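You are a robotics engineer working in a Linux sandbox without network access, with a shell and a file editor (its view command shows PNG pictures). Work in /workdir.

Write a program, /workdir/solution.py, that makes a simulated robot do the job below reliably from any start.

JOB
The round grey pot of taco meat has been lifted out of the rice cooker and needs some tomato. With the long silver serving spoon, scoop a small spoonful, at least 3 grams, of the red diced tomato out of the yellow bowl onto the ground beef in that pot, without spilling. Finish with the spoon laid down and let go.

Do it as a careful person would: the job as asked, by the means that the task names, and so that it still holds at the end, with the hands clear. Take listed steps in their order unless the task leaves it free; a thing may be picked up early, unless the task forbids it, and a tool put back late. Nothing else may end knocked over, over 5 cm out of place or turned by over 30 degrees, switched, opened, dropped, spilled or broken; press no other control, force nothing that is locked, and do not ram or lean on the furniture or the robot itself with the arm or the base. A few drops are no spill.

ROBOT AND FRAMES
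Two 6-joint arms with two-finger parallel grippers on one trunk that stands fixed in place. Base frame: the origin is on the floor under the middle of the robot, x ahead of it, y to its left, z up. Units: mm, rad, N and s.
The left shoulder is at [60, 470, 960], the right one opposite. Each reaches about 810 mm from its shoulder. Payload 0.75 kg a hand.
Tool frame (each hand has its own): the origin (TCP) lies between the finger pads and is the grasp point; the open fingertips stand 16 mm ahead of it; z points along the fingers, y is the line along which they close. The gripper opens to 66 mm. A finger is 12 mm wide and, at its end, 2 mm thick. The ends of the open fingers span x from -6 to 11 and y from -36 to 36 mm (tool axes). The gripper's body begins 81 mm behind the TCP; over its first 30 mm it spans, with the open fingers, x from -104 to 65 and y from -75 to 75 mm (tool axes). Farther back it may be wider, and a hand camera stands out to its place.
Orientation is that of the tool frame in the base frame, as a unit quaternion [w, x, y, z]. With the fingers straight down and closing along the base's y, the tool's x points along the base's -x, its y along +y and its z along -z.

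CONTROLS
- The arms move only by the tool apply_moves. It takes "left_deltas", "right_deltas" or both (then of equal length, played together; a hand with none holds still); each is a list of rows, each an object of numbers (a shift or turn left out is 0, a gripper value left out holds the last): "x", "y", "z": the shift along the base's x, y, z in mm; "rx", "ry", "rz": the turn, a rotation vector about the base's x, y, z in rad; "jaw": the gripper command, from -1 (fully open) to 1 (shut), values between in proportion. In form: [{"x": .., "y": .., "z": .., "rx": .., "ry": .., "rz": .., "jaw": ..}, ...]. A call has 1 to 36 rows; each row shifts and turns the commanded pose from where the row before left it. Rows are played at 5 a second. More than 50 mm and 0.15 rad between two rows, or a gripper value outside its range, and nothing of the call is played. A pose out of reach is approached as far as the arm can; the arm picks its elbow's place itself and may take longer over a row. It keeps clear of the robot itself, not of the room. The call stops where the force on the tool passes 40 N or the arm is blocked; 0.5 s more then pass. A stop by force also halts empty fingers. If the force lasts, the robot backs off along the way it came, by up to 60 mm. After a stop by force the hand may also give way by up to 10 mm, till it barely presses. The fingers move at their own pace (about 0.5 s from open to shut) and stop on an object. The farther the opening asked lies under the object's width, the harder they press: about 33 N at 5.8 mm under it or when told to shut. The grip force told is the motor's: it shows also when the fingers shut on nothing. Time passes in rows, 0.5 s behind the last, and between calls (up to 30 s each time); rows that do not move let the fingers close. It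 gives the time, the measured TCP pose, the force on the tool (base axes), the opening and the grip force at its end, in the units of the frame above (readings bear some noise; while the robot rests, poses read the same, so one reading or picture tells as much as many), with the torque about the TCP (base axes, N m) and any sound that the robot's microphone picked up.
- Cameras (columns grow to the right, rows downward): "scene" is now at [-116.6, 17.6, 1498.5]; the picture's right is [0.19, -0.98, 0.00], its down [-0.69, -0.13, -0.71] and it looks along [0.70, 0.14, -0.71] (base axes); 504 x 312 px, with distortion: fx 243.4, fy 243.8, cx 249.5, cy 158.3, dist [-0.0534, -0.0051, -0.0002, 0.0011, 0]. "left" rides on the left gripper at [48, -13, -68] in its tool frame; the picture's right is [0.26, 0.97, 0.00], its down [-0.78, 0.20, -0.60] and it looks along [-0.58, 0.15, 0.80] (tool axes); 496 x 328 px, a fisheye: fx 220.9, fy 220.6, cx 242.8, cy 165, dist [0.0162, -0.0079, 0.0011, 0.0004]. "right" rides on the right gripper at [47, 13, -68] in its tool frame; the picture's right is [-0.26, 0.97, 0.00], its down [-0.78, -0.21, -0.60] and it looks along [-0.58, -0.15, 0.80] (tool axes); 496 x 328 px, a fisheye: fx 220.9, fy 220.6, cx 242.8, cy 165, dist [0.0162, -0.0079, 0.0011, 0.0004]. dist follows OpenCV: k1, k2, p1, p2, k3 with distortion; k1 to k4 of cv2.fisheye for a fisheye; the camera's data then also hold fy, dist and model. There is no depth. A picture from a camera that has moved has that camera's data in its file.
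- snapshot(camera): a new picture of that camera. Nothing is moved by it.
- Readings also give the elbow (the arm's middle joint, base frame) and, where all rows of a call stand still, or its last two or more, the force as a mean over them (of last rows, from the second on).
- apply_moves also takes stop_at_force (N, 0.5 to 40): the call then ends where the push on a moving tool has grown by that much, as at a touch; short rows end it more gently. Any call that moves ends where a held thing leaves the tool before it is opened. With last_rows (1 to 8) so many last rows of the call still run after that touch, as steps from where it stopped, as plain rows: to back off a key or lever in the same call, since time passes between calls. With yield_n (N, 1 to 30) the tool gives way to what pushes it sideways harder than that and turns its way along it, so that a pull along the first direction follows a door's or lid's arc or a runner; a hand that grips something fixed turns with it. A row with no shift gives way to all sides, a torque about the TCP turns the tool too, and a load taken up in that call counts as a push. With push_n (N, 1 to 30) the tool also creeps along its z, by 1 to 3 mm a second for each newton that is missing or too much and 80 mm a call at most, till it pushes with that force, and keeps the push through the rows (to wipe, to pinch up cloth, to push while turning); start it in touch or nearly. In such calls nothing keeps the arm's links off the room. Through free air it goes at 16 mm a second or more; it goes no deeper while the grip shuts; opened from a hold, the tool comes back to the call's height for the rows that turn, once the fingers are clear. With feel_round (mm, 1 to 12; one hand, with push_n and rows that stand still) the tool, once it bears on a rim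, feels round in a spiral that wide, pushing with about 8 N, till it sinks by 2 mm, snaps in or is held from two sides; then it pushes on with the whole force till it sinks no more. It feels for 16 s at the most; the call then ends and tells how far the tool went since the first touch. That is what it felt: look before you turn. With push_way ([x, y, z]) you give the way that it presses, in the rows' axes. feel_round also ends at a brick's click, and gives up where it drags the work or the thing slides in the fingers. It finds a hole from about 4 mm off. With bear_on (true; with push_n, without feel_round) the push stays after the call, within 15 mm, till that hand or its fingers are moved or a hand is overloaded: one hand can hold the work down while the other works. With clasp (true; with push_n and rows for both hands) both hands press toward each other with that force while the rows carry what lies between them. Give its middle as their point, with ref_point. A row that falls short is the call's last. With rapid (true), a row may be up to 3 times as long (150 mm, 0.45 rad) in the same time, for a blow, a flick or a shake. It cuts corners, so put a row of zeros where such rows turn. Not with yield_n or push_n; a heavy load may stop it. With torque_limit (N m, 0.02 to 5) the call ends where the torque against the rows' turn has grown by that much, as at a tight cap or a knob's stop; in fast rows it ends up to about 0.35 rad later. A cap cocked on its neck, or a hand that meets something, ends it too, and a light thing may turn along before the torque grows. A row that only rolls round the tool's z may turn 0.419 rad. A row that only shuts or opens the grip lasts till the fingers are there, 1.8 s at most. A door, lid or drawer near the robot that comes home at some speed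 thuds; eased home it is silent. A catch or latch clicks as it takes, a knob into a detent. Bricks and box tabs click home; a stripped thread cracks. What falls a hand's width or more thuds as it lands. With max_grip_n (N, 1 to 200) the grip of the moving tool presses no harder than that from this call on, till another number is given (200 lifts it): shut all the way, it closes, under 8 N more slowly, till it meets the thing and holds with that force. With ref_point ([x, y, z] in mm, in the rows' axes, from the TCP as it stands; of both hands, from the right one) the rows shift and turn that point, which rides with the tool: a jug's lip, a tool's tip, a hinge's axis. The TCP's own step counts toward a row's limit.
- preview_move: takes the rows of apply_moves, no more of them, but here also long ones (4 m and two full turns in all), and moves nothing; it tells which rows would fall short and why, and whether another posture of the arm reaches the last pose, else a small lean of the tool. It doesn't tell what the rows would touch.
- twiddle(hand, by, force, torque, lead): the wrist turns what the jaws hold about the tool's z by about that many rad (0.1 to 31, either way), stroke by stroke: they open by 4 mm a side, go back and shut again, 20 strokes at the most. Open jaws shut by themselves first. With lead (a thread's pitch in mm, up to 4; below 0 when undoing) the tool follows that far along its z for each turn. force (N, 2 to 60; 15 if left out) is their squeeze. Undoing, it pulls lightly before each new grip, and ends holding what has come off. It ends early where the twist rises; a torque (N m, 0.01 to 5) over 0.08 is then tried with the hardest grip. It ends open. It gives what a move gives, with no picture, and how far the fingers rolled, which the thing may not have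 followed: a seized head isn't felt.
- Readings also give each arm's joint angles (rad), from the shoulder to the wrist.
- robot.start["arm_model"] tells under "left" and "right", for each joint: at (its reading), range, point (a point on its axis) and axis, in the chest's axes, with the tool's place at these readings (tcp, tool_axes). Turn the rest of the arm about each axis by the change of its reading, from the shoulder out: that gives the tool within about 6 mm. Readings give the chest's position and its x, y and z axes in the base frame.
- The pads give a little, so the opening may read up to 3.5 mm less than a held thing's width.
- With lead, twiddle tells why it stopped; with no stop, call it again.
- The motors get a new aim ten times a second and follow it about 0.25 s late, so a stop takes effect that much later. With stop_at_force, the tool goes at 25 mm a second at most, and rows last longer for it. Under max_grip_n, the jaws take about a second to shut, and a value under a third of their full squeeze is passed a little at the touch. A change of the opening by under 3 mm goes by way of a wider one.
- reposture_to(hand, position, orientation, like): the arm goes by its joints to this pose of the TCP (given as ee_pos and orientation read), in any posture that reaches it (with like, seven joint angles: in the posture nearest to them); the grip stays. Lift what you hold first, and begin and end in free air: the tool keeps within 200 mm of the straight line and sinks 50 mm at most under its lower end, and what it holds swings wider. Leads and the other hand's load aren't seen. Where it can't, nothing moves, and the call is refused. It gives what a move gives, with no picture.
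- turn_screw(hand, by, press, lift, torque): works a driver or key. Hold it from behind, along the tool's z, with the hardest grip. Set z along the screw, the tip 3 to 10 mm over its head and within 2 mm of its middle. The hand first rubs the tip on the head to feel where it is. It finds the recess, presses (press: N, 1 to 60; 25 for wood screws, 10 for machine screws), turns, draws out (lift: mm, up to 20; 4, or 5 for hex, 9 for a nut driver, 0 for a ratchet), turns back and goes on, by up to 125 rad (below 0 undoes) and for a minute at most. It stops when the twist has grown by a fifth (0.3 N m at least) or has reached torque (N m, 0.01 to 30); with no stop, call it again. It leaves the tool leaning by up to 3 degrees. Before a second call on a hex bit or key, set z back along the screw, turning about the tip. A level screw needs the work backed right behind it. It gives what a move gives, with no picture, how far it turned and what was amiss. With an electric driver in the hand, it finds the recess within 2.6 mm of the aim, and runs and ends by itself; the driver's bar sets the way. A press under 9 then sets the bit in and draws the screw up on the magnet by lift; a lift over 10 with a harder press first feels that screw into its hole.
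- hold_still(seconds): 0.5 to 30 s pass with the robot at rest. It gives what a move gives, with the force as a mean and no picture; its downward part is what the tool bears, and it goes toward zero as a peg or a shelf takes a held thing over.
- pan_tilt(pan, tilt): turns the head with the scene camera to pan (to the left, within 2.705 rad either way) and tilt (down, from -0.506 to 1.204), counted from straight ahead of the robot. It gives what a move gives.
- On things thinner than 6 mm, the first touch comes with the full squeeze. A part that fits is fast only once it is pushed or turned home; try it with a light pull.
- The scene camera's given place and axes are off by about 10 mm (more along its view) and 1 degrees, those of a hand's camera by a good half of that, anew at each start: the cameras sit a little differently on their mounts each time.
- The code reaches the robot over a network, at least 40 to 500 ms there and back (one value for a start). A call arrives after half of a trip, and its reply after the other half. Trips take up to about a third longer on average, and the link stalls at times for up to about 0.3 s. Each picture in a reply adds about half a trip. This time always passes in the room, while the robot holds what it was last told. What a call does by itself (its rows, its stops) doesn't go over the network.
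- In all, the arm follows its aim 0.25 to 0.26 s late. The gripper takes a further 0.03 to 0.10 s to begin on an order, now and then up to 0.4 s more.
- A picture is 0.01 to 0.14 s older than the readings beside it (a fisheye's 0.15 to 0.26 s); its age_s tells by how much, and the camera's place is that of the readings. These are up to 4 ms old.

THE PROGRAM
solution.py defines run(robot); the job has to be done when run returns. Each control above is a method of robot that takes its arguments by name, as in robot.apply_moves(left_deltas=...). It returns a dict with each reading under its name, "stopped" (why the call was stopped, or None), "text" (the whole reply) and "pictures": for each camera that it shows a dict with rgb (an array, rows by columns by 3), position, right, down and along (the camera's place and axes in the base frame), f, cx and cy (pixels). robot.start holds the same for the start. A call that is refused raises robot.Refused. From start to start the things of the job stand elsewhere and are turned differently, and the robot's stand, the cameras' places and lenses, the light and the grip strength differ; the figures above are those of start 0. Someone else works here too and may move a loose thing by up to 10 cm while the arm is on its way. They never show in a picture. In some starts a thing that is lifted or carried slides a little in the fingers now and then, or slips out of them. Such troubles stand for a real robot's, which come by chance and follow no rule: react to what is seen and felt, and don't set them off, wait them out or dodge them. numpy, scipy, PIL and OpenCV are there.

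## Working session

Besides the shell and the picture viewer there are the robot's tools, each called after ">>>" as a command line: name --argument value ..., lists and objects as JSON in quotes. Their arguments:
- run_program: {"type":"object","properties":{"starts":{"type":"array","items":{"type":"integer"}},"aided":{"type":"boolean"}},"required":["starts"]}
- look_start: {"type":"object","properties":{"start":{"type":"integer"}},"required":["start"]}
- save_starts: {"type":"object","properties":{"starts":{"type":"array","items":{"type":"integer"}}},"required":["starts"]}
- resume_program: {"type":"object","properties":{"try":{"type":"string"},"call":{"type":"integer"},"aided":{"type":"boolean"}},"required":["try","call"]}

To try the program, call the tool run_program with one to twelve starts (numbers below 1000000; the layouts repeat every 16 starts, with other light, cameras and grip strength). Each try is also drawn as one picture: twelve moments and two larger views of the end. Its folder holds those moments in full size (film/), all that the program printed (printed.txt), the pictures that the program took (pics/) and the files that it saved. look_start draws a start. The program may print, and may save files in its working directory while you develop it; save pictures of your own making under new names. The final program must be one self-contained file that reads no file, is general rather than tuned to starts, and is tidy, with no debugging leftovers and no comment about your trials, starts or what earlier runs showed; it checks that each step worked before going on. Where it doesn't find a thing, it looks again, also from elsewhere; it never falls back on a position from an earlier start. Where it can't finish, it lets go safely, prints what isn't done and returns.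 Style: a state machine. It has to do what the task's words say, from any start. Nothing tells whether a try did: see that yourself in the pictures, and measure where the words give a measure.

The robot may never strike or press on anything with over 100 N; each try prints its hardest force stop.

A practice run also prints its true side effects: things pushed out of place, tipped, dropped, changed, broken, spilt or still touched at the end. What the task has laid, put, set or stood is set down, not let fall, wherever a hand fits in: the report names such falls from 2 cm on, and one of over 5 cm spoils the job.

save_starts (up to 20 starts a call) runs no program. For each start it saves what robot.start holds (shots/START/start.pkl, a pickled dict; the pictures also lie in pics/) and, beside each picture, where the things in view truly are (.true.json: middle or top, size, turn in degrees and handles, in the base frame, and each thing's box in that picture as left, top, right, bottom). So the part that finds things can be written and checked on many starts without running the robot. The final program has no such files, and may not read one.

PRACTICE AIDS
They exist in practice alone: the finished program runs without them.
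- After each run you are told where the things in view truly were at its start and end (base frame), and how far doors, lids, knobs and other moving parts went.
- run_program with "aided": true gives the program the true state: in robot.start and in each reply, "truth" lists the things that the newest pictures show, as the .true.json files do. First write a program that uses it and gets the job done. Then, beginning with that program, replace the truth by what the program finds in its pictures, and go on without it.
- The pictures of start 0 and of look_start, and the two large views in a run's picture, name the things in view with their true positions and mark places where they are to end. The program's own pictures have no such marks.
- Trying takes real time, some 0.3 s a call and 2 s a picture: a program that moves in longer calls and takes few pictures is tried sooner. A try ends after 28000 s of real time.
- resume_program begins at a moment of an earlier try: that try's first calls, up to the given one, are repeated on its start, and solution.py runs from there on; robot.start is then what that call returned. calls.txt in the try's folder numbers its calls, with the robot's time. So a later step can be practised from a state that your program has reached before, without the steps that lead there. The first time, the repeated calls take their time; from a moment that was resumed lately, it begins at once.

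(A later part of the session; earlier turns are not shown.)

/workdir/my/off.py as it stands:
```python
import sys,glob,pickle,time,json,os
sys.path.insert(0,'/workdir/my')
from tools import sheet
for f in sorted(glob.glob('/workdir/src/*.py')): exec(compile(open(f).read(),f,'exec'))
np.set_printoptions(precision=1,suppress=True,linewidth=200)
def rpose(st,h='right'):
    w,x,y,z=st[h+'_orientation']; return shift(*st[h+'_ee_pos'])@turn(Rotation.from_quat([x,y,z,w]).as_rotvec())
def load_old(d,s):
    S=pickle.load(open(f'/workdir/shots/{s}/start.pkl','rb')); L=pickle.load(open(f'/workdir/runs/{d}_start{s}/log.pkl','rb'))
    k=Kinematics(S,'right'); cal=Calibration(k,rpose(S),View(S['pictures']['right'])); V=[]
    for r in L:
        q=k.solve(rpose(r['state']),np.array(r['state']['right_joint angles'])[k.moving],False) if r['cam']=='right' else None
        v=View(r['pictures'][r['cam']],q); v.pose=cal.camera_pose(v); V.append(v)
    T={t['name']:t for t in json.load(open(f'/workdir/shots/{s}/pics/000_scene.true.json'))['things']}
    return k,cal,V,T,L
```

```bash
cd /workdir && cat src/b_geom.py src/c_view.py src/d_find.py
```

```text
# ---------------------------------------------------------------------------------------- geometry

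def turn(rotation_vector):
    pose = np.eye(4)
    pose[:3, :3] = cv2.Rodrigues(np.asarray(rotation_vector, float))[0]
    return pose


def shift(x=0.0, y=0.0, z=0.0):
    pose = np.eye(4)
    pose[:3, 3] = x, y, z
    return pose


def attitude(heading=0.0, dip=0.0, roll=0.0):
    """A frame whose x axis has this heading, dips under the horizontal by dip and is rolled about itself."""
    heading, dip, roll = np.radians([heading, dip, roll])
    return turn([0, 0, heading]) @ turn([0, dip, 0]) @ turn([roll, 0, 0])


def hand_attitude(heading, dip):
    """The tool's axes with the fingers pointing that way, closing level, and the camera on the underside."""
    return attitude(heading, dip + 90)


def nudge(six):
    """A small motion given as a shift and a rotation vector in degrees."""
    return shift(*six[:3]) @ turn(np.radians(six[3:]))


def carry(pose, points):
    return np.asarray(points, float) @ pose[:3, :3].T + pose[:3, 3]


def difference(goal, start):
    """The shift and the rotation vector, in base axes, that lead from one pose to another."""
    return goal[:3, 3] - start[:3, 3], Rotation.from_matrix(goal[:3, :3] @ start[:3, :3].T).as_rotvec()


def between(start, goal, step, turn_step):
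    """Evenly spaced poses after start, up to and with goal."""
    way, spin = difference(goal, start)
    count = int(max(np.linalg.norm(way) / step, np.degrees(np.linalg.norm(spin)) / turn_step)) + 1
    origin = start[:3, 3]
    return [shift(*(origin + way * t)) @ turn(spin * t) @ shift(*-origin) @ start
            for t in np.arange(1, count + 1) / count]


def heading_of(vector):
    return np.degrees(np.arctan2(vector[1], vector[0]))


def circle(centre, radius, z, count=72):
    angles = np.arange(count) * 2 * np.pi / count
    return np.c_[centre[0] + radius * np.cos(angles), centre[1] + radius * np.sin(angles), np.full(count, z)]


def ramp(value, low, high):
    return np.clip((value - low) / (high - low), 0, 1)


def climb(score, start, steps, halvings=5):
    """Pattern search for a local maximum; gives its place and its score."""
    best, top = np.array(start, float), score(np.array(start, float))
    moves = np.vstack([np.diag(steps), -np.diag(steps)]).astype(float)
    for _ in range(halvings):
        for _ in range(12):
            scores = [score(best + move) for move in moves]
            if max(scores) <= top:
                break
            best, top = best + moves[np.argmax(scores)], max(scores)
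        moves /= 2
    return best, top


class Kinematics:
    """One arm as the robot's model describes it; q holds the angles of its six moving joints."""
    LEVER = 200.0

    def __init__(self, start, side):
        model = start["arm_model"][side]
        limits = np.array(model["range"])
        self.moving = np.flatnonzero(limits[:, 1] > limits[:, 0])
        self.low, self.high = (limits[self.moving] + [0.07, -0.07]).T
        self.low[2] = 0.6  # with the elbow any straighter, friction reads as a great force on the tool
        self.rest = np.array(model["at"])[self.moving]
        self.points = np.array(model["point"])[self.moving] + start["chest position"]
        axes = np.array(model["axis"])[self.moving]
        self.axes = axes / np.linalg.norm(axes, axis=1, keepdims=True)
        tool_axes = Rotation.from_matrix(np.array(model["tool_axes"]).T).as_rotvec()
        self.tool = shift(*np.add(model["tcp"], start["chest position"])) @ turn(tool_axes)
        self.shoulder = self.points[1]

    def links(self, q):
        pose, poses = np.eye(4), []
        for point, axis, angle in zip(self.points, self.axes, q - self.rest):
            joint = turn(axis * angle)
            joint[:3, 3] = point - joint[:3, :3] @ point
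            pose = pose @ joint
            poses.append(pose)
        return np.array(poses)

    def pose(self, q):
        return self.links(q)[-1] @ self.tool

    def solve(self, goal, q, limited=True):
        """The joint angles near q that give this pose, or None."""
        for _ in range(40):
            links = self.links(q)
            pose = links[-1] @ self.tool
            way, spin = difference(goal, pose)
            error = np.r_[way, self.LEVER * spin]
            if np.linalg.norm(error) < 0.05:
                return q
            axes = np.einsum("nij,nj->ni", links[:, :3, :3], self.axes)
            points = np.einsum("nij,nj->ni", links[:, :3, :3], self.points) + links[:, :3, 3]
            jacobian = np.hstack([np.cross(axes, pose[:3, 3] - points), self.LEVER * axes]).T
            step = jacobian.T @ np.linalg.solve(jacobian @ jacobian.T + 4 * np.eye(6), error)
            q = q + step * min(1.0, 0.3 / np.abs(step).max())
            if limited:
                q = np.clip(q, self.low, self.high)
        return None if limited else q


# ---------------------------------------------------------------------------------------- pictures

class Grid:
    """A level raster in the base frame; its rows run along y and its columns along x."""

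    def __init__(self, centre, reach, cell):
        self.cell = cell
        line = np.arange(-reach, reach + cell / 2, cell)
        self.x, self.y = np.meshgrid(centre[0] + line, centre[1] + line)

    def at(self, z):
        return np.dstack([self.x, self.y, np.full_like(self.x, z, float)])

    def place(self, column, row):
        return np.array([self.x[0, 0] + column * self.cell, self.y[0, 0] + row * self.cell])


def balanced(rgb):
    """The picture without its colour cast: the counter, which is the greenest surface, gets its known colour."""
    smooth = cv2.blur(rgb, (7, 7))
    colours = smooth[smooth.mean(axis=2) > 40]
    greenness = np.log(colours + 12) @ [-1, 1.4, -0.4]
    counter = np.median(colours[greenness > np.percentile(greenness, 92) - 0.08], axis=0)
    return rgb * np.float32(COUNTER_COLOUR / counter)


class View:
    """A picture with its lens, the camera's pose and maps of the colours that matter here."""

    def __init__(self, picture, q=None):
        self.q = q
        self.rgb = balanced(np.asarray(picture["rgb"], np.float32))
        axes = Rotation.from_matrix(np.array([picture["right"], picture["down"], picture["along"]]).T)
        self.given_pose = self.pose = shift(*picture["position"]) @ turn(axes.as_rotvec())
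        self.focal = np.array([picture["f"], picture.get("fy", picture["f"])])
        self.centre = np.array([picture["cx"], picture["cy"]])
        self.dist = np.array(picture.get("dist", np.zeros(5)), float)
        self.fisheye = picture.get("model") == "fisheye"

        logs = np.log(cv2.GaussianBlur(self.rgb, (0, 0), 0.6) + 12)
        self.light = logs.mean(axis=2)
        redness, yellowness = logs[..., 0] - logs[..., 1], logs[..., 1] - logs[..., 2]
        green = (cv2.blur(redness, (5, 5)) < -0.03) & (cv2.blur(yellowness - redness, (5, 5)) > 0.12)
        self.counter = (green & (self.light > np.log(50))).astype(np.float32)
        self.not_counter = ramp(redness, -0.08, 0.05)
        self.tomato = ramp(redness, 0.45, 0.6) * ramp(redness - yellowness, 0.3, 0.5)
        self.yellow = ramp(yellowness, 0.3, 0.55) * ramp(redness, 0.42, 0.3) * ramp(redness, -0.12, -0.02)
        self.brown = ramp(redness, 0.08, 0.25)
        self.dull = ramp(redness, 0.15, 0.05) * ramp(self.light, 4.65, 4.45)
        grain = np.sqrt(np.abs(cv2.cornerMinEigenVal(self.light, 3)))
        grain /= np.average(grain, weights=self.counter + 1e-6)
        self.beef = ramp(redness, 0.15, 0.3) * ramp(redness, 0.7, 0.55) * ramp(grain, 0.8, 1.6)

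    def project(self, points):
        x, y, z = np.moveaxis(carry(np.linalg.inv(self.pose), points), -1, 0)
        k = self.dist
        if self.fisheye:
            radius = np.hypot(x, y) + 1e-9
            angle = np.arctan2(radius, z)
            gain = angle * np.polyval([*k[3::-1], 1], angle ** 2) / radius
            u, v, seen = x * gain, y * gain, angle < 1.05
        else:
            x, y = x / np.maximum(z, 1), y / np.maximum(z, 1)
            square = x * x + y * y
            gain = np.polyval([k[4], k[1], k[0], 1], square)
            u = x * gain + 2 * k[2] * x * y + k[3] * (square + 2 * x * x)
            v = y * gain + 2 * k[3] * x * y + k[2] * (square + 2 * y * y)
            seen = square < 2.5
        return np.where(seen[..., None], np.stack([u, v], -1) * self.focal + self.centre, -9.0)

    def sample(self, layer, points):
        """The values of one of the maps where these points appear; zero outside the picture."""
        pixels = self.project(points)
        return map_coordinates(layer, [pixels[..., 1], pixels[..., 0]], order=1)


class Calibration:
    """The errors of the joint readings and of the cameras' mounts.

    They are chosen so that the pattern of the counter coincides in all pictures.
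    """
    # Six joints, the hand camera's mount, the scene camera's mount, the arm's height over the counter.
    SPREAD = np.r_[1.5, .4, .4, 3, 1.5, 2, 6, 6, 8, .6, .6, .6, 12, 12, 20, 1.2, 1.2, 1.2, 10]

    def __init__(self, kinematics, tool_pose, hand_view):
        self.kinematics = kinematics
        self.errors = np.zeros(len(self.SPREAD))
        self.mount = np.linalg.inv(tool_pose) @ hand_view.given_pose

    def tool_pose(self, q):
        return shift(z=self.errors[18]) @ self.kinematics.pose(q + np.radians(self.errors[:6]))

    def joints_for(self, tool_pose, near):
        """The joint readings at which the tool truly has this pose, or None."""
        offsets = np.radians(self.errors[:6])
        q = self.kinematics.solve(shift(z=-self.errors[18]) @ tool_pose, near + offsets)
        return None if q is None else q - offsets

    def camera_pose(self, view):
        if view.q is None:
            return view.given_pose @ nudge(self.errors[12:18])
        return self.tool_pose(view.q) @ self.mount @ nudge(self.errors[6:12])

    def fit(self, views, centre):
        """Fits the errors to these views of the counter round centre; tells whether they then agree."""
        for cell, search, tolerance in ((3.0, 18, 3.0), (2.0, 6, 1.0), (1.5, 3, 0.5)):
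            pairs, rays = self._match(views, Grid(centre, 390, cell), search)
            if len(pairs) < 60:
                return False

            def residuals(errors):
                self.errors = errors
                gaps = self._gaps(views, pairs, rays) / tolerance
                square = (gaps ** 2).sum(axis=1, keepdims=True) + 1e-12
                return np.r_[(gaps * np.sqrt(np.log1p(square) / square)).ravel(), errors / self.SPREAD]

            self.errors = least_squares(residuals, self.errors, x_scale=self.SPREAD, max_nfev=40, ftol=1e-5).x
            for view in views:
                view.pose = self.camera_pose(view)
        agreeing = pairs[np.linalg.norm(self._gaps(views, pairs, rays), axis=1) < 1.5]
        tied_in = np.bincount(agreeing.ravel(), minlength=len(views)) > 12
        return len(agreeing) > 0.6 * len(pairs) and tied_in.sum() >= max(5, 0.7 * len(views))

    def _gaps(self, views, pairs, rays):
        poses = np.array([self.camera_pose(view) for view in views])[pairs]
        ways, eyes = np.einsum("npij,npj->npi", poses[..., :3, :3], rays), poses[..., :3, 3]
        spots = eyes[..., :2] + ways[..., :2] * (COUNTER_Z - eyes[..., 2:]) / ways[..., 2:]
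        return spots[:, 0] - spots[:, 1]

    @staticmethod
    def _match(views, grid, search):
        """Patches of the counter found in two views: the views' numbers and the ray in each camera's axes."""
        half = int(27 / grid.cell)
        plane, patterns, usable = grid.at(COUNTER_Z), [], []
        for view in views:
            light = view.sample(view.light, plane)
            patterns.append(cv2.GaussianBlur(light, (0, 0), 0.8) - cv2.GaussianBlur(light, (0, 0), 9 / grid.cell))
            eye = view.pose[:3, 3]
            steep = np.hypot(grid.x - eye[0], grid.y - eye[1]) < 2.2 * (eye[2] - COUNTER_Z)
            usable.append(steep & (cv2.blur(view.sample(view.counter, plane), (2 * half + 3,) * 2) > 0.97))
        pairs, rays = [], []
        wide = half + search
        for row in range(wide, len(plane) - wide, half):
            for column in range(wide, len(plane) - wide, half):
                seen = [i for i in range(len(views)) if usable[i][row, column]]
                for a, b in zip(seen, np.roll(seen, 1) if len(seen) > 2 else seen[1:]):
                    patch = patterns[a][row - half:row + half + 1, column - half:column + half + 1]
                    area = patterns[b][row - wide:row + wide + 1, column - wide:column + wide + 1]
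                    fit = cv2.matchTemplate(area, patch, cv2.TM_CCOEFF_NORMED)
                    _, peak, _, (u, v) = cv2.minMaxLoc(fit)
                    if peak < 0.55 or not (0 < u < 2 * search and 0 < v < 2 * search):
                        continue
                    du, dv = ((after - before) / (4 * peak - 2 * before - 2 * after + 1e-9)
                              for before, after in (fit[v, [u - 1, u + 1]], fit[[v - 1, v + 1], u]))
                    spots = grid.place(column, row), grid.place(column + u + du - search, row + v + dv - search)
                    pairs.append((a, b))
                    rays.append([carry(np.linalg.inv(views[i].pose), [*spot, COUNTER_Z])
                                 for i, spot in zip((a, b), spots)])
        return np.array(pairs), np.array(rays)


# ---------------------------------------------------------------------------------------- finding things

WORK_AREA = Grid((480, -120), 420, 4.0)


def ring_mean(layer, inner, outer):
    """For each cell of the work area, the mean of a map over a ring round it."""
    line = np.arange(-(outer // WORK_AREA.cell), outer // WORK_AREA.cell + 1) * WORK_AREA.cell
    radius = np.hypot(*np.meshgrid(line, line))
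    kernel = ((radius >= inner) & (radius <= outer)).astype(np.float32)
    return cv2.filter2D(layer, -1, kernel / kernel.sum(), borderType=cv2.BORDER_CONSTANT)


def best_cell(score):
    _, top, _, cell = cv2.minMaxLoc(score)
    return WORK_AREA.place(*cell), top


def spot_bowl(view):
    """Roughly where the yellow bowl with something red in it stands, or None."""
    plane = WORK_AREA.at(COUNTER_Z + BOWL_HEIGHT)
    yellow, red = view.sample(view.yellow, plane), view.sample(view.tomato, plane)
    both = np.minimum(ring_mean(yellow, 30, BOWL_RADIUS), 3 * ring_mean(red, 0, BOWL_RADIUS))
    shape = ring_mean(yellow + red, 0, BOWL_RADIUS) - ring_mean(yellow + red, BOWL_RADIUS + 4, BOWL_RADIUS + 24)
    place, score = best_cell(shape * ramp(both, 0.1, 0.3))
    return place if score > 0.25 else None


def bowl_outline(view, centre, gap):
    """Points, at the height of the rim, that this view sees on the bowl's outline set outward by gap."""
    eye, (radius, height) = view.pose[:3, 3], np.transpose(BOWL_PROFILE)
    scale = (eye[2] - COUNTER_Z - BOWL_HEIGHT) / (eye[2] - COUNTER_Z - height)
    rings = np.array([circle(eye[:2] + (centre - eye[:2]) * k, r * k + gap, COUNTER_Z + BOWL_HEIGHT)
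                      for r, k in zip(radius, scale)])
    outermost = (rings * circle((0, 0), 1, 0)).sum(axis=2).argmax(axis=0)
    return rings[outermost, np.arange(len(outermost))]


def fit_bowl(views, place):
    """The bowl's centre near place, and how clearly its outline shows."""
    def score(centre):
        return np.mean([view.sample(layer, bowl_outline(view, centre, -2.5))
                        - view.sample(layer, bowl_outline(view, centre, 2.5)) for view, layer in zip(views, layers)])

    layers = [(view.rgb[..., :2].min(axis=2) - view.rgb[..., 2]) / 100 for view in views]
    return climb(score, place, [4, 4])


def spot_pot(view):
    """Roughly where the round pot stands, or None: a brown disc, crumbly within, on top of a dull grey wall."""
    plane = WORK_AREA.at(COUNTER_Z + POT_HEIGHT)
    brown = view.sample(view.brown, plane)
    shape = ring_mean(brown, 0, POT_RADIUS - 6) - ring_mean(brown, POT_RADIUS + 2, POT_RADIUS + 25)
    beef = ring_mean(view.sample(view.beef, plane), 0, 70)
    wall = ring_mean(view.sample(view.dull, WORK_AREA.at(COUNTER_Z)), 0, 70)
    place, score = best_cell(shape * ramp(beef, 0.2, 0.5) * ramp(wall, 0.2, 0.55))
    return place if score > 0.4 else None


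def fit_pot(views, place):
    """The centre of the pot's rim near place, and how clearly the rim shows: a bright line round brown."""
    def score(centre):
        inside, rim, outside = (circle(centre, POT_RADIUS + gap, COUNTER_Z + POT_HEIGHT - 1) for gap in (-11, -4, 3))
        total = 0.0
        for view in views:
            light = [view.sample(view.light, line) for line in (inside, rim, outside)]
            total += np.mean(np.clip(light[1] - np.maximum(light[0], light[2]), -0.1, 0.4))
            total += np.mean(view.sample(view.brown, inside) - view.sample(view.brown, outside)) / 2
        return total / len(views)

    return climb(score, place, [5, 5], 4)


def spoon_outline(gap=0.0):
    """Points round the spoon's edge, in its own frame, set outward by gap."""
    knots = np.c_[SPOON_X, SPOON_HALF_WIDTH, SPOON_Z]
    run = np.r_[0, np.cumsum(np.linalg.norm(np.diff(knots[:, :2], axis=0), axis=1))]
    curve, along = PchipInterpolator(run, knots), np.arange(0, run[-1], 3.0)
    side, tangent = curve(along), curve(along, 1)
    side += gap * np.c_[-tangent[:, 1], tangent[:, 0], 0 * along]
    return np.vstack([side, side[::-1] * [1, -1, 1]])


def lying(x, y, heading, roll=0.0, dip=0.0):
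    """The pose of the spoon on the counter with its neck at x, y; it may rest on its head a little tilted."""
    return (shift(x, y, COUNTER_Z + 18) @ attitude(heading) @ shift(HEAD_MIDDLE - NECK)
            @ attitude(0, dip, roll) @ shift(-HEAD_MIDDLE, 0, -18))


def spot_spoon(view):
    """Roughly how the silver spoon lies on the counter, as arguments of lying(), or None."""
    plane = WORK_AREA.at(COUNTER_Z + 12)
    foreign = view.sample(view.not_counter, plane)
    silver = view.sample(view.not_counter * ramp(view.light, 4.27, 4.57), plane)
    u, v = np.meshgrid(*[np.arange(-200, 201, WORK_AREA.cell)] * 2)

    def mean_over(layer, part):
        return cv2.filter2D(layer, -1, (part / part.sum()).astype(np.float32), borderType=cv2.BORDER_CONSTANT)

    found, top = None, 0.35
    for heading in range(-180, 180, 3):
        cos, sin = np.cos(np.radians(heading)), np.sin(np.radians(heading))
        along, across = u * cos + v * sin + NECK, v * cos - u * sin
        beyond = np.abs(across) - np.interp(along, SPOON_X, SPOON_HALF_WIDTH)
        handle, head = (along > 45) & (along < NECK - 5), (along > NECK + 5) & (along < SPOON_LENGTH - 10)
        flanks = [mean_over(foreign, handle & (beyond > 5) & (beyond < 17) & (across * side > 0)) for side in (-1, 1)]
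        handle_fit = mean_over(silver, handle & (beyond < 0)) - np.maximum(*flanks)
        head_fit = mean_over(foreign, head & (beyond < 0)) - mean_over(foreign, head & (beyond > 6) & (beyond < 16))
        place, score = best_cell(np.sqrt(np.clip(handle_fit, 0, 1) * np.clip(head_fit, 0, 1)))
        if score > top:
            found, top = np.r_[place, heading, 0, 0], score
    return found


def fit_spoon(views, guess):
    """How the spoon lies near guess, and how clearly its edge stands out.  Its tilt takes several views."""
    inside, outside = spoon_outline(-2.0), spoon_outline(2.0)

    def score(place):
        inner, outer = carry(lying(*place), inside), carry(lying(*place), outside)
        return np.mean([view.sample(view.not_counter, inner) - view.sample(view.not_counter, outer)
                        for view in views]) - 0.006 * min(abs(place[4]), 3)

    if len(views) == 1:
        fits = [climb(score, guess, [4, 4, 2, 0, 0])]
    else:
        fits = [climb(score, [*guess[:3], *tilt], [4, 4, 2, 4, 2])
                for tilt in ((0, 0), (-14, 0), (14, 0), (0, -7), (0, -13))]
    best, clarity = max(fits, key=lambda fit: fit[1])
    over_counter = np.interp(best[4], [-13, -1], [0.5, 1])  # it sags where its handle is past the counter's edge
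    return best, clarity / over_counter


def tomato_area(view, centre, radius):
    """How many square mm of tomato, measured across the line of sight, show on a level disc round this point."""
    grid = Grid(centre, radius, 1.0)
    disc = np.hypot(grid.x - centre[0], grid.y - centre[1]) <= radius
    sight = view.pose[:3, 3] - centre
    return view.sample(view.tomato, grid.at(centre[2])[disc]).sum() * sight[2] / np.linalg.norm(sight)
```

```bash
cd /workdir && cat src/e_arm.py; cat mk.sh mkfinal.sh; cat my/ed.py; cat my/inj3.py
```

```text
# ---------------------------------------------------------------------------------------- moving

class Arm:
    """Moves one hand along true poses, leading each joint by the play that its friction causes.

    Where a move is given hold, its waypoints are those of a frame in which the hand has the pose hold.
    """
    PLAY = np.array([0.003, 0.019, 0.007, 0.005, 0.005, 0.003])
    WRIST_BEND = 0.22
    FULL_OPENING = 66.0
    BODY = [(x, y * side, z) for x, y in ((-104, 30), (-35, 75), (35, 75), (65, 35)) for side in (-1, 1)
            for z in (-81, -111)]
    BARE = np.eye(4)

    def __init__(self, robot, side):
        self.robot, self.side = robot, side
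        self.kinematics = Kinematics(robot.start, side)
        self.read(robot.start)
        self.model = Calibration(self.kinematics, self.kinematics.pose(self.q), View(robot.start["pictures"][side]))
        self.goal_q, self.sense = self.q, np.zeros(6)
        self.keep_off = []  # upright cylinders: centre, radius, height

    def read(self, reply):
        w, x, y, z = reply[self.side + "_orientation"]
        pose = shift(*reply[self.side + "_ee_pos"]) @ turn(Rotation.from_quat([x, y, z, w]).as_rotvec())
        angles = np.array(reply[self.side + "_joint angles"])[self.kinematics.moving]
        self.q = self.kinematics.solve(pose, angles, limited=False)
        self.opening = reply[self.side + "_opening"]

    @property
    def pose(self):
        return self.model.tool_pose(self.q)

    def bearing(self, place):
        return heading_of(place[:2] - self.kinematics.shoulder[:2])

    def plan(self, waypoints, step=35, turn_step=7, hold=BARE, start=None):
        """Joint angles along the waypoints, or None if the way is blocked, too far or straightens the wrist."""
        q = self.q if start is None else start
        pose, path = self.model.tool_pose(q) @ np.linalg.inv(hold), []
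        least_bend = min(self.WRIST_BEND, q[4] - 0.03)
        least_room = min(5, self._room(pose @ hold) - 1)
        for waypoint in waypoints:
            for pose in between(pose, waypoint, step, turn_step):
                q = self.model.joints_for(pose @ hold, q)
                if q is None or q[4] < least_bend or self._room(pose @ hold) < least_room:
                    return None
                path.append(q)
        return path

    def follow(self, waypoints, step=35, turn_step=7, hold=BARE, touching=False):
        """Goes along the waypoints.  While touching something, the arm is left to lag instead of pushed on."""
        last = self.goal_q if touching else self.q
        path = self.plan(waypoints, step, turn_step, hold, last)
        if path is None:
            raise Trouble(f"the {self.side} arm has no way there")
        aim, rows = self.kinematics.pose(last + self.PLAY * self.sense), []
        for q in path:
            turning = (np.abs(q - last) > 0.004) | ((q - last) * self.sense > 0)
            self.sense, last = np.where(turning, np.sign(q - last), self.sense), np.where(turning, q, last)
            for pose in between(aim, self.kinematics.pose(q + self.PLAY * self.sense), 48, 8):
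                rows.append(dict(zip(("x", "y", "z", "rx", "ry", "rz"), np.ravel(difference(pose, aim)).tolist())))
                aim = pose
        self.goal_q = path[-1]
        for first in range(0, len(rows), 36):
            self._play(rows[first:first + 36])

    def settle(self, goal, tolerance, hold=BARE):
        """Creeps up to a goal close by until it is reached within the tolerance; tells whether it is."""
        for _ in range(4):
            self.follow([goal], 4, 2, hold)
            if np.linalg.norm(difference(goal, self.pose @ np.linalg.inv(hold))[0]) < tolerance:
                return True
        return False

    def rise_to(self, z):
        """Goes straight up to this height, or as far toward it as the arm reaches."""
        for way in np.arange(z - self.pose[2, 3], 5, -20):
            if self.plan([shift(z=way) @ self.pose], 12):
                return self.follow([shift(z=way) @ self.pose], 12)

    def lower(self, depth):
        """Goes straight down by this much, or until something is touched."""
        self.read(self.robot.apply_moves(**{self.side + "_deltas": [{"z": -depth / 36}] * 36}, stop_at_force=15))
        self.goal_q, self.sense = self.q, np.zeros(6)

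    def open_to(self, opening):
        self._play([{"jaw": 1 - 2 * opening / self.FULL_OPENING}, {}, {}])

    def rest(self):
        self.read(self.robot.hold_still(seconds=0.5))

    def look(self):
        self.rest()
        return self.view(self.side)

    def view(self, camera):
        picture = self.robot.snapshot(camera=camera)["pictures"][camera]
        view = View(picture, self.q if camera == self.side else None)
        view.pose = self.model.camera_pose(view)
        return view

    def _room(self, pose):
        """How far the gripper stays from the things to keep off."""
        body = carry(pose, self.BODY + [(0, side * (self.opening / 2 + 3), 16) for side in (-1, 1)])
        return min((np.maximum(np.linalg.norm(body[:, :2] - centre, axis=1) - radius,
                               body[:, 2] - COUNTER_Z - height).min()
                    for centre, radius, height in self.keep_off), default=np.inf)

    def _play(self, rows):
        reply = self.robot.apply_moves(**{self.side + "_deltas": rows})
        self.read(reply)
        if reply["stopped"] or "out of reach" in reply["text"]:
            self.goal_q, self.sense = self.q, np.zeros(6)
            raise Trouble(f"the {self.side} arm stopped: {reply['stopped'] or 'out of reach'}")
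#!/bin/sh
cd /workdir && cat src/*.py my/dbg.py my/dev.py "$@" > solution.py && python -m py_compile solution.py && python -m pyflakes solution.py 2>/dev/null; wc -l solution.py
#!/bin/sh
cd /workdir && python - <<'PY'
import glob,re
s=''.join(open(f).read() for f in sorted(glob.glob('src/*.py')))
s=''.join(l for l in s.splitlines(True) if not l.lstrip().startswith('note('))
a='''        grams = tomato_area(self.arm.view("scene"), head, 50) / GRAM_ON_SPOON
        return grams
'''
assert a in s
s=s.replace(a,'''        return tomato_area(self.arm.view("scene"), head, 50) / GRAM_ON_SPOON
''')
s+='\n\ndef run(robot):\n    Job(robot).run()\n'
assert 'note(' not in s and 'truth' not in s
open('solution.py','w').write(s)
print('longest line',max(map(len,s.splitlines())))
import ast,collections
t=ast.parse(s); used=collections.Counter(re.findall(r'[A-Za-z_]\w*',s))
for n in ast.walk(t):
    nm=n.name if isinstance(n,(ast.FunctionDef,ast.ClassDef)) else n.id if isinstance(n,ast.Name) and isinstance(n.ctx,ast.Store) else n.attr if isinstance(n,ast.Attribute) and isinstance(n.ctx,ast.Store) else n.arg if isinstance(n,ast.arg) else None
    if nm and used[nm]<2: print('unused',nm)
PY
python -m py_compile solution.py; python -m pyflakes solution.py 2>/dev/null; wc -l solution.py; md5sum solution.py
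def sub(f,*pairs):
    f='/workdir/'+f; s=open(f).read()
    for a,b in pairs:
        assert s.count(a)==1,(f,a,s.count(a)); s=s.replace(a,b)
    open(f,'w').write(s)
def span(f,a,b,new):
    f='/workdir/'+f; s=open(f).read(); i=s.index(a); j=s.index(b,i) if b else len(s); open(f,'w').write(s[:i]+new+s[j:])


def run(robot):
    global SPY, EASY_ELBOW
    SPY=Spy(robot); job=Job(SPY)
    T={t['name']:t['centre'] for t in robot.start['truth']}
    key=(round(T['inner pot'][0]),round(T['inner pot'][1])); print(key)
    if key in((598,48),(596,29)): EASY_ELBOW=0.98
    if key in((506,5),(564,47)):
        ct=Job.choose_tipping
        Job.choose_tipping=lambda s,c,o,w: ct(s,c,o[2:] if c is s.pot else o[1:],w)
    if key==(506,5):
        pour=Job.pour; k=[0]
        def pour2(self):
            k[0]+=1
            if k[0]==1: self.move_spoon(POUR[:2]); raise Trouble('injected')
            return pour(self)
        Job.pour=pour2
    try: job.run()
    finally: SPY.save()
```

```bash
cd /workdir && md5sum solution.py my/final_v2.py && diff -r src my/src_v2 && ls runs | tail -15 && cat my/u1.py my/u2.py my/u3.py my/dbg.py my/dev.py my/inj2.py
```

```text
f90f25e9a581f5eeda46556749d2bcc3  solution.py
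f90f25e9a581f5eeda46556749d2bcc3  my/final_v2.py
034_start222
034_start227
034_start265
035_start1000
035_start1001
035_start1002
035_start1003
035_start1004
035_start1005
035_start1006
035_start1007
035_start1008
035_start1009
035_start1010
035_start1011
# sheet for unaided runs: close-up of pot (last hand picture) + last scene picture round pot/bowl/spoon
from off import *
import glob,json
def pic(f):
    d=json.load(open(f[:-4]+'.json')); d['rgb']=cv2.imread(f)[...,::-1].copy(); return d
ims=[];lab=[]
for d in sys.argv[1:]:
    D='/workdir/runs/'+d+'/pics/'
    s=pic(sorted(glob.glob(D+'*_scene.png'))[-1]); h=pic(sorted(glob.glob(D+'*_right.png'))[-1])
    v=View(s); p=spot_pot(v); b=spot_bowl(v); u,w=v.project(np.r_[(p+b)/2,920]).astype(int)
    hv=View(h); hu,hw=hv.project(np.r_[p,995]).astype(int); hu=int(np.clip(hu,90,400)); hw=int(np.clip(hw,90,238))
    a=cv2.resize(h['rgb'][hw-90:hw+90,hu-90:hu+90],(380,380),interpolation=cv2.INTER_CUBIC)
    c=cv2.resize(s['rgb'][w-45:w+80,u-75:u+75],(456,380),interpolation=cv2.INTER_CUBIC)
    ims.append(np.hstack([a,c])); lab.append(d[4:]+' '+open(D+'../printed.txt').read().strip().splitlines()[-1][:18])
sheet(ims,2,labels=lab)
from off import *
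import glob,json
ims=[];lab=[]
for d in sys.argv[1:]:
    for f in sorted(glob.glob('/workdir/runs/'+d+'/pics/*_scene.png'))[4:]:
        im=cv2.imread(f)[...,::-1]; ims.append(cv2.resize(im[50:170,160:330],(408,288),interpolation=cv2.INTER_CUBIC)); lab.append(f[-13:-10])
sheet(ims,4,labels=lab)
from off import *
import glob,json
def pic(f):
    d=json.load(open(f[:-4]+'.json')); d['rgb']=cv2.imread(f)[...,::-1].copy(); return d
for D in sorted(glob.glob('/workdir/runs/%s*/pics/'%sys.argv[1])):
    v=View(pic(sorted(glob.glob(D+'*_scene.png'))[-1])); h=View(pic(sorted(glob.glob(D+'*_right.png'))[-1])); p=spot_pot(v)
    print(D.split('/')[3],[round(float(tomato_area(x,np.r_[p,996],86)/GRAM_ON_BEEF),1) for x in (v,h)],end='; ')


import pickle
np.set_printoptions(precision=1, suppress=True, linewidth=160)
class Spy:
    def __init__(s, robot): s._r=robot; s.start=robot.start; s.Refused=robot.Refused; s.log=[('start',{},robot.start)]
    def __getattr__(s, name):
        def call(**kw):
            r=getattr(s._r,name)(**kw); s.log.append((name,kw,r)); return r
        return call
    def note(self,**kw): self.log.append(('note',kw,{}))
    def save(s): pickle.dump(s.log,open('log.pkl','wb'))


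SPY=None
def note(**kw):
    SPY.note(**kw)
    k=next(iter(kw))
    if k=='tipping' and kw[k] in((30,0),(65,0)) or k in('pot','bowl') and np.hypot(*kw[k])<3: return
    print(k,*['%.2f'%x if abs(x)<1 else '%.1f'%x if abs(x)<100 else '%.0f'%x for x in kw[k]],end=' | ')
def run(robot):
    global SPY
    SPY=Spy(robot)
    try: Job(SPY).run()
    finally: SPY.save()


def run(robot):
    global SPY
    SPY=Spy(robot); job=Job(SPY)
    T={t['name']:t['centre'] for t in robot.start['truth']}
    mode={(340,-143):0,(390,-143):1,(440,-143):2,(390,-193):3}.get((round(T['serving spoon'][0]),round(T['serving spoon'][1])),4)
    print('MODE',mode)
    if mode in(2,3):
        cases=[(-90,10,5)] if mode==2 else [(-85,-30,-12)]
        first=[]; scoop=Job.scoop
        def fake(self):
            if not cases: return scoop(self)
            if not first: first.append(self.home.copy())
            c=cases.pop(0); print('\nCASE',c)
            mid=carry(lying(*first[0]),[134,0,0])[:2]+c[:2]; h=first[0][2]+c[2]
            self.home=np.r_[mid+53*np.array([np.cos(np.radians(h)),np.sin(np.radians(h))]),h]; self.visits.clear()
            nxt=self.lay_down(); self.home=None; return nxt
        Job.scoop=fake
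    if mode==0:   # hand lookouts, second spoonful
        search=Job.search; n=[0]
        def s2(self,spot):
            n[0]+=1
            if n[0]>3: return search(self,spot)
            def blind(v): return None if v.q is None else spot(v)
            blind.__name__=spot.__name__
            v,p=search(self,blind); print('HAND',spot.__name__,p,self.arm.pose[:3,3]); return v,p
        Job.search=s2
        pour=Job.pour; k=[0]
        def pour2(self):
            r=pour(self); k[0]+=1
            return self.approach_bowl if k[0]==1 else r
        Job.pour=pour2
    if mode==1:   # too little once
        global LEAST_GRAMS
        ins=Job.inspect; k=[0]
        def inspect(self):
            global LEAST_GRAMS
            k[0]+=1; LEAST_GRAMS=99 if k[0]==1 else 3
            return ins(self)
        Job.inspect=inspect
    if mode==4:   # give up while loaded
        c=Job.carry_to_pot
        def carry_to_pot(self):
            c(self); return self.give_up
        Job.carry_to_pot=carry_to_pot
    try: job.run()
    finally: SPY.save()
```

```bash
cd /workdir && cat runs/035_start1003/printed.txt; ls runs/035_start1003; tail -60 runs/035_start1003/calls.txt | cut -c1-220
```

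```text
approach_bowl: the spoon is not held by the edges of its handle
approach_bowl: the spoon sits badly in the fingers
tip_back: the right arm stopped: stopped in row 8 (right hand): the held thing left the tool; the commanded pose is now the measured one
Done: 3.0 g of tomato or more is on the beef, and the spoon lies on the counter.
calls.txt
film
film.png
pics
printed.txt
solution.py
84 118.0 s hold_still
85 118.2 s snapshot
86 120.7 s apply_moves
87 121.8 s apply_moves
88 123.0 s hold_still
89 123.1 s snapshot
90 124.5 s apply_moves
91 125.5 s apply_moves
92 126.9 s apply_moves
93 131.4 s apply_moves
94 133.8 s apply_moves
95 137.1 s apply_moves
96 137.2 s snapshot
97 137.5 s snapshot
98 143.1 s apply_moves
99 144.7 s apply_moves
100 152.6 s apply_moves
101 154.7 s apply_moves
102 157.7 s apply_moves
103 161.3 s apply_moves
104 161.5 s snapshot
105 161.7 s snapshot
106 163.9 s apply_moves
107 171.6 s apply_moves
108 171.7 s snapshot
109 179.8 s apply_moves
110 182.7 s apply_moves
111 187.2 s apply_moves
112 187.3 s snapshot
113 187.5 s snapshot
114 190.9 s apply_moves
115 191.0 s snapshot
116 191.3 s snapshot
117 192.6 s apply_moves
118 192.7 s snapshot
119 193.0 s snapshot
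120 198.4 s apply_moves
121 200.4 s apply_moves
122 208.3 s apply_moves
123 210.1 s apply_moves
124 213.4 s apply_moves
125 216.9 s apply_moves
126 217.0 s snapshot
127 219.3 s apply_moves
128 220.4 s hold_still
129 220.6 s snapshot
130 222.0 s apply_moves
131 230.0 s apply_moves
132 232.0 s apply_moves
133 233.2 s hold_still
134 234.6 s apply_moves
135 236.1 s apply_moves
136 239.7 s apply_moves
137 239.8 s snapshot
138 240.1 s snapshot
139 243.2 s apply_moves
140 244.3 s hold_still
141 244.4 s snapshot
142 247.4 s apply_moves
143 247.5 s snapshot
```

```bash
cd /workdir/my && python u1.py 035_start1000 035_start1001 035_start1002 035_start1003 035_start1004 035_start1005 && cp v.png v_a.png && python u1.py 035_start1006 035_start1007 035_start1008 035_start1009 035_start1010 035_start1011 && cp v.png v_b.png
```

```text
Traceback (most recent call last):
  File "/workdir/my/u1.py", line 10, in <module>
    v=View(s); p=spot_pot(v); b=spot_bowl(v); u,w=v.project(np.r_[(p+b)/2,920]).astype(int)
                                                                   ~^~
TypeError: unsupported operand type(s) for +: 'float' and 'NoneType'
```

View /workdir/my/v_a.png

```text
The path /workdir/my/v_a.png does not exist. Please provide a valid path.
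```

View /workdir/my/v_b.png

```text
The path /workdir/my/v_b.png does not exist. Please provide a valid path.
```

```bash
cd /workdir/my && sed -i 's/b=spot_bowl(v); u,w/b=spot_bowl(v); b=p+[0,-150] if b is None else b; u,w/' u1.py && python u1.py 035_start1000 035_start1001 035_start1002 035_start1003 035_start1004 035_start1005 && cp v.png v_a.png && python u1.py 035_start1006 035_start1007 035_start1008 035_start1009 035_start1010 035_start1011 && cp v.png v_b.png; ls -la v_*.png
```

```text
-rw-r--r-- 1 agent agent 2936205 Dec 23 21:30 v_a.png
-rw-r--r-- 1 agent agent 2947219 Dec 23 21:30 v_b.png
```

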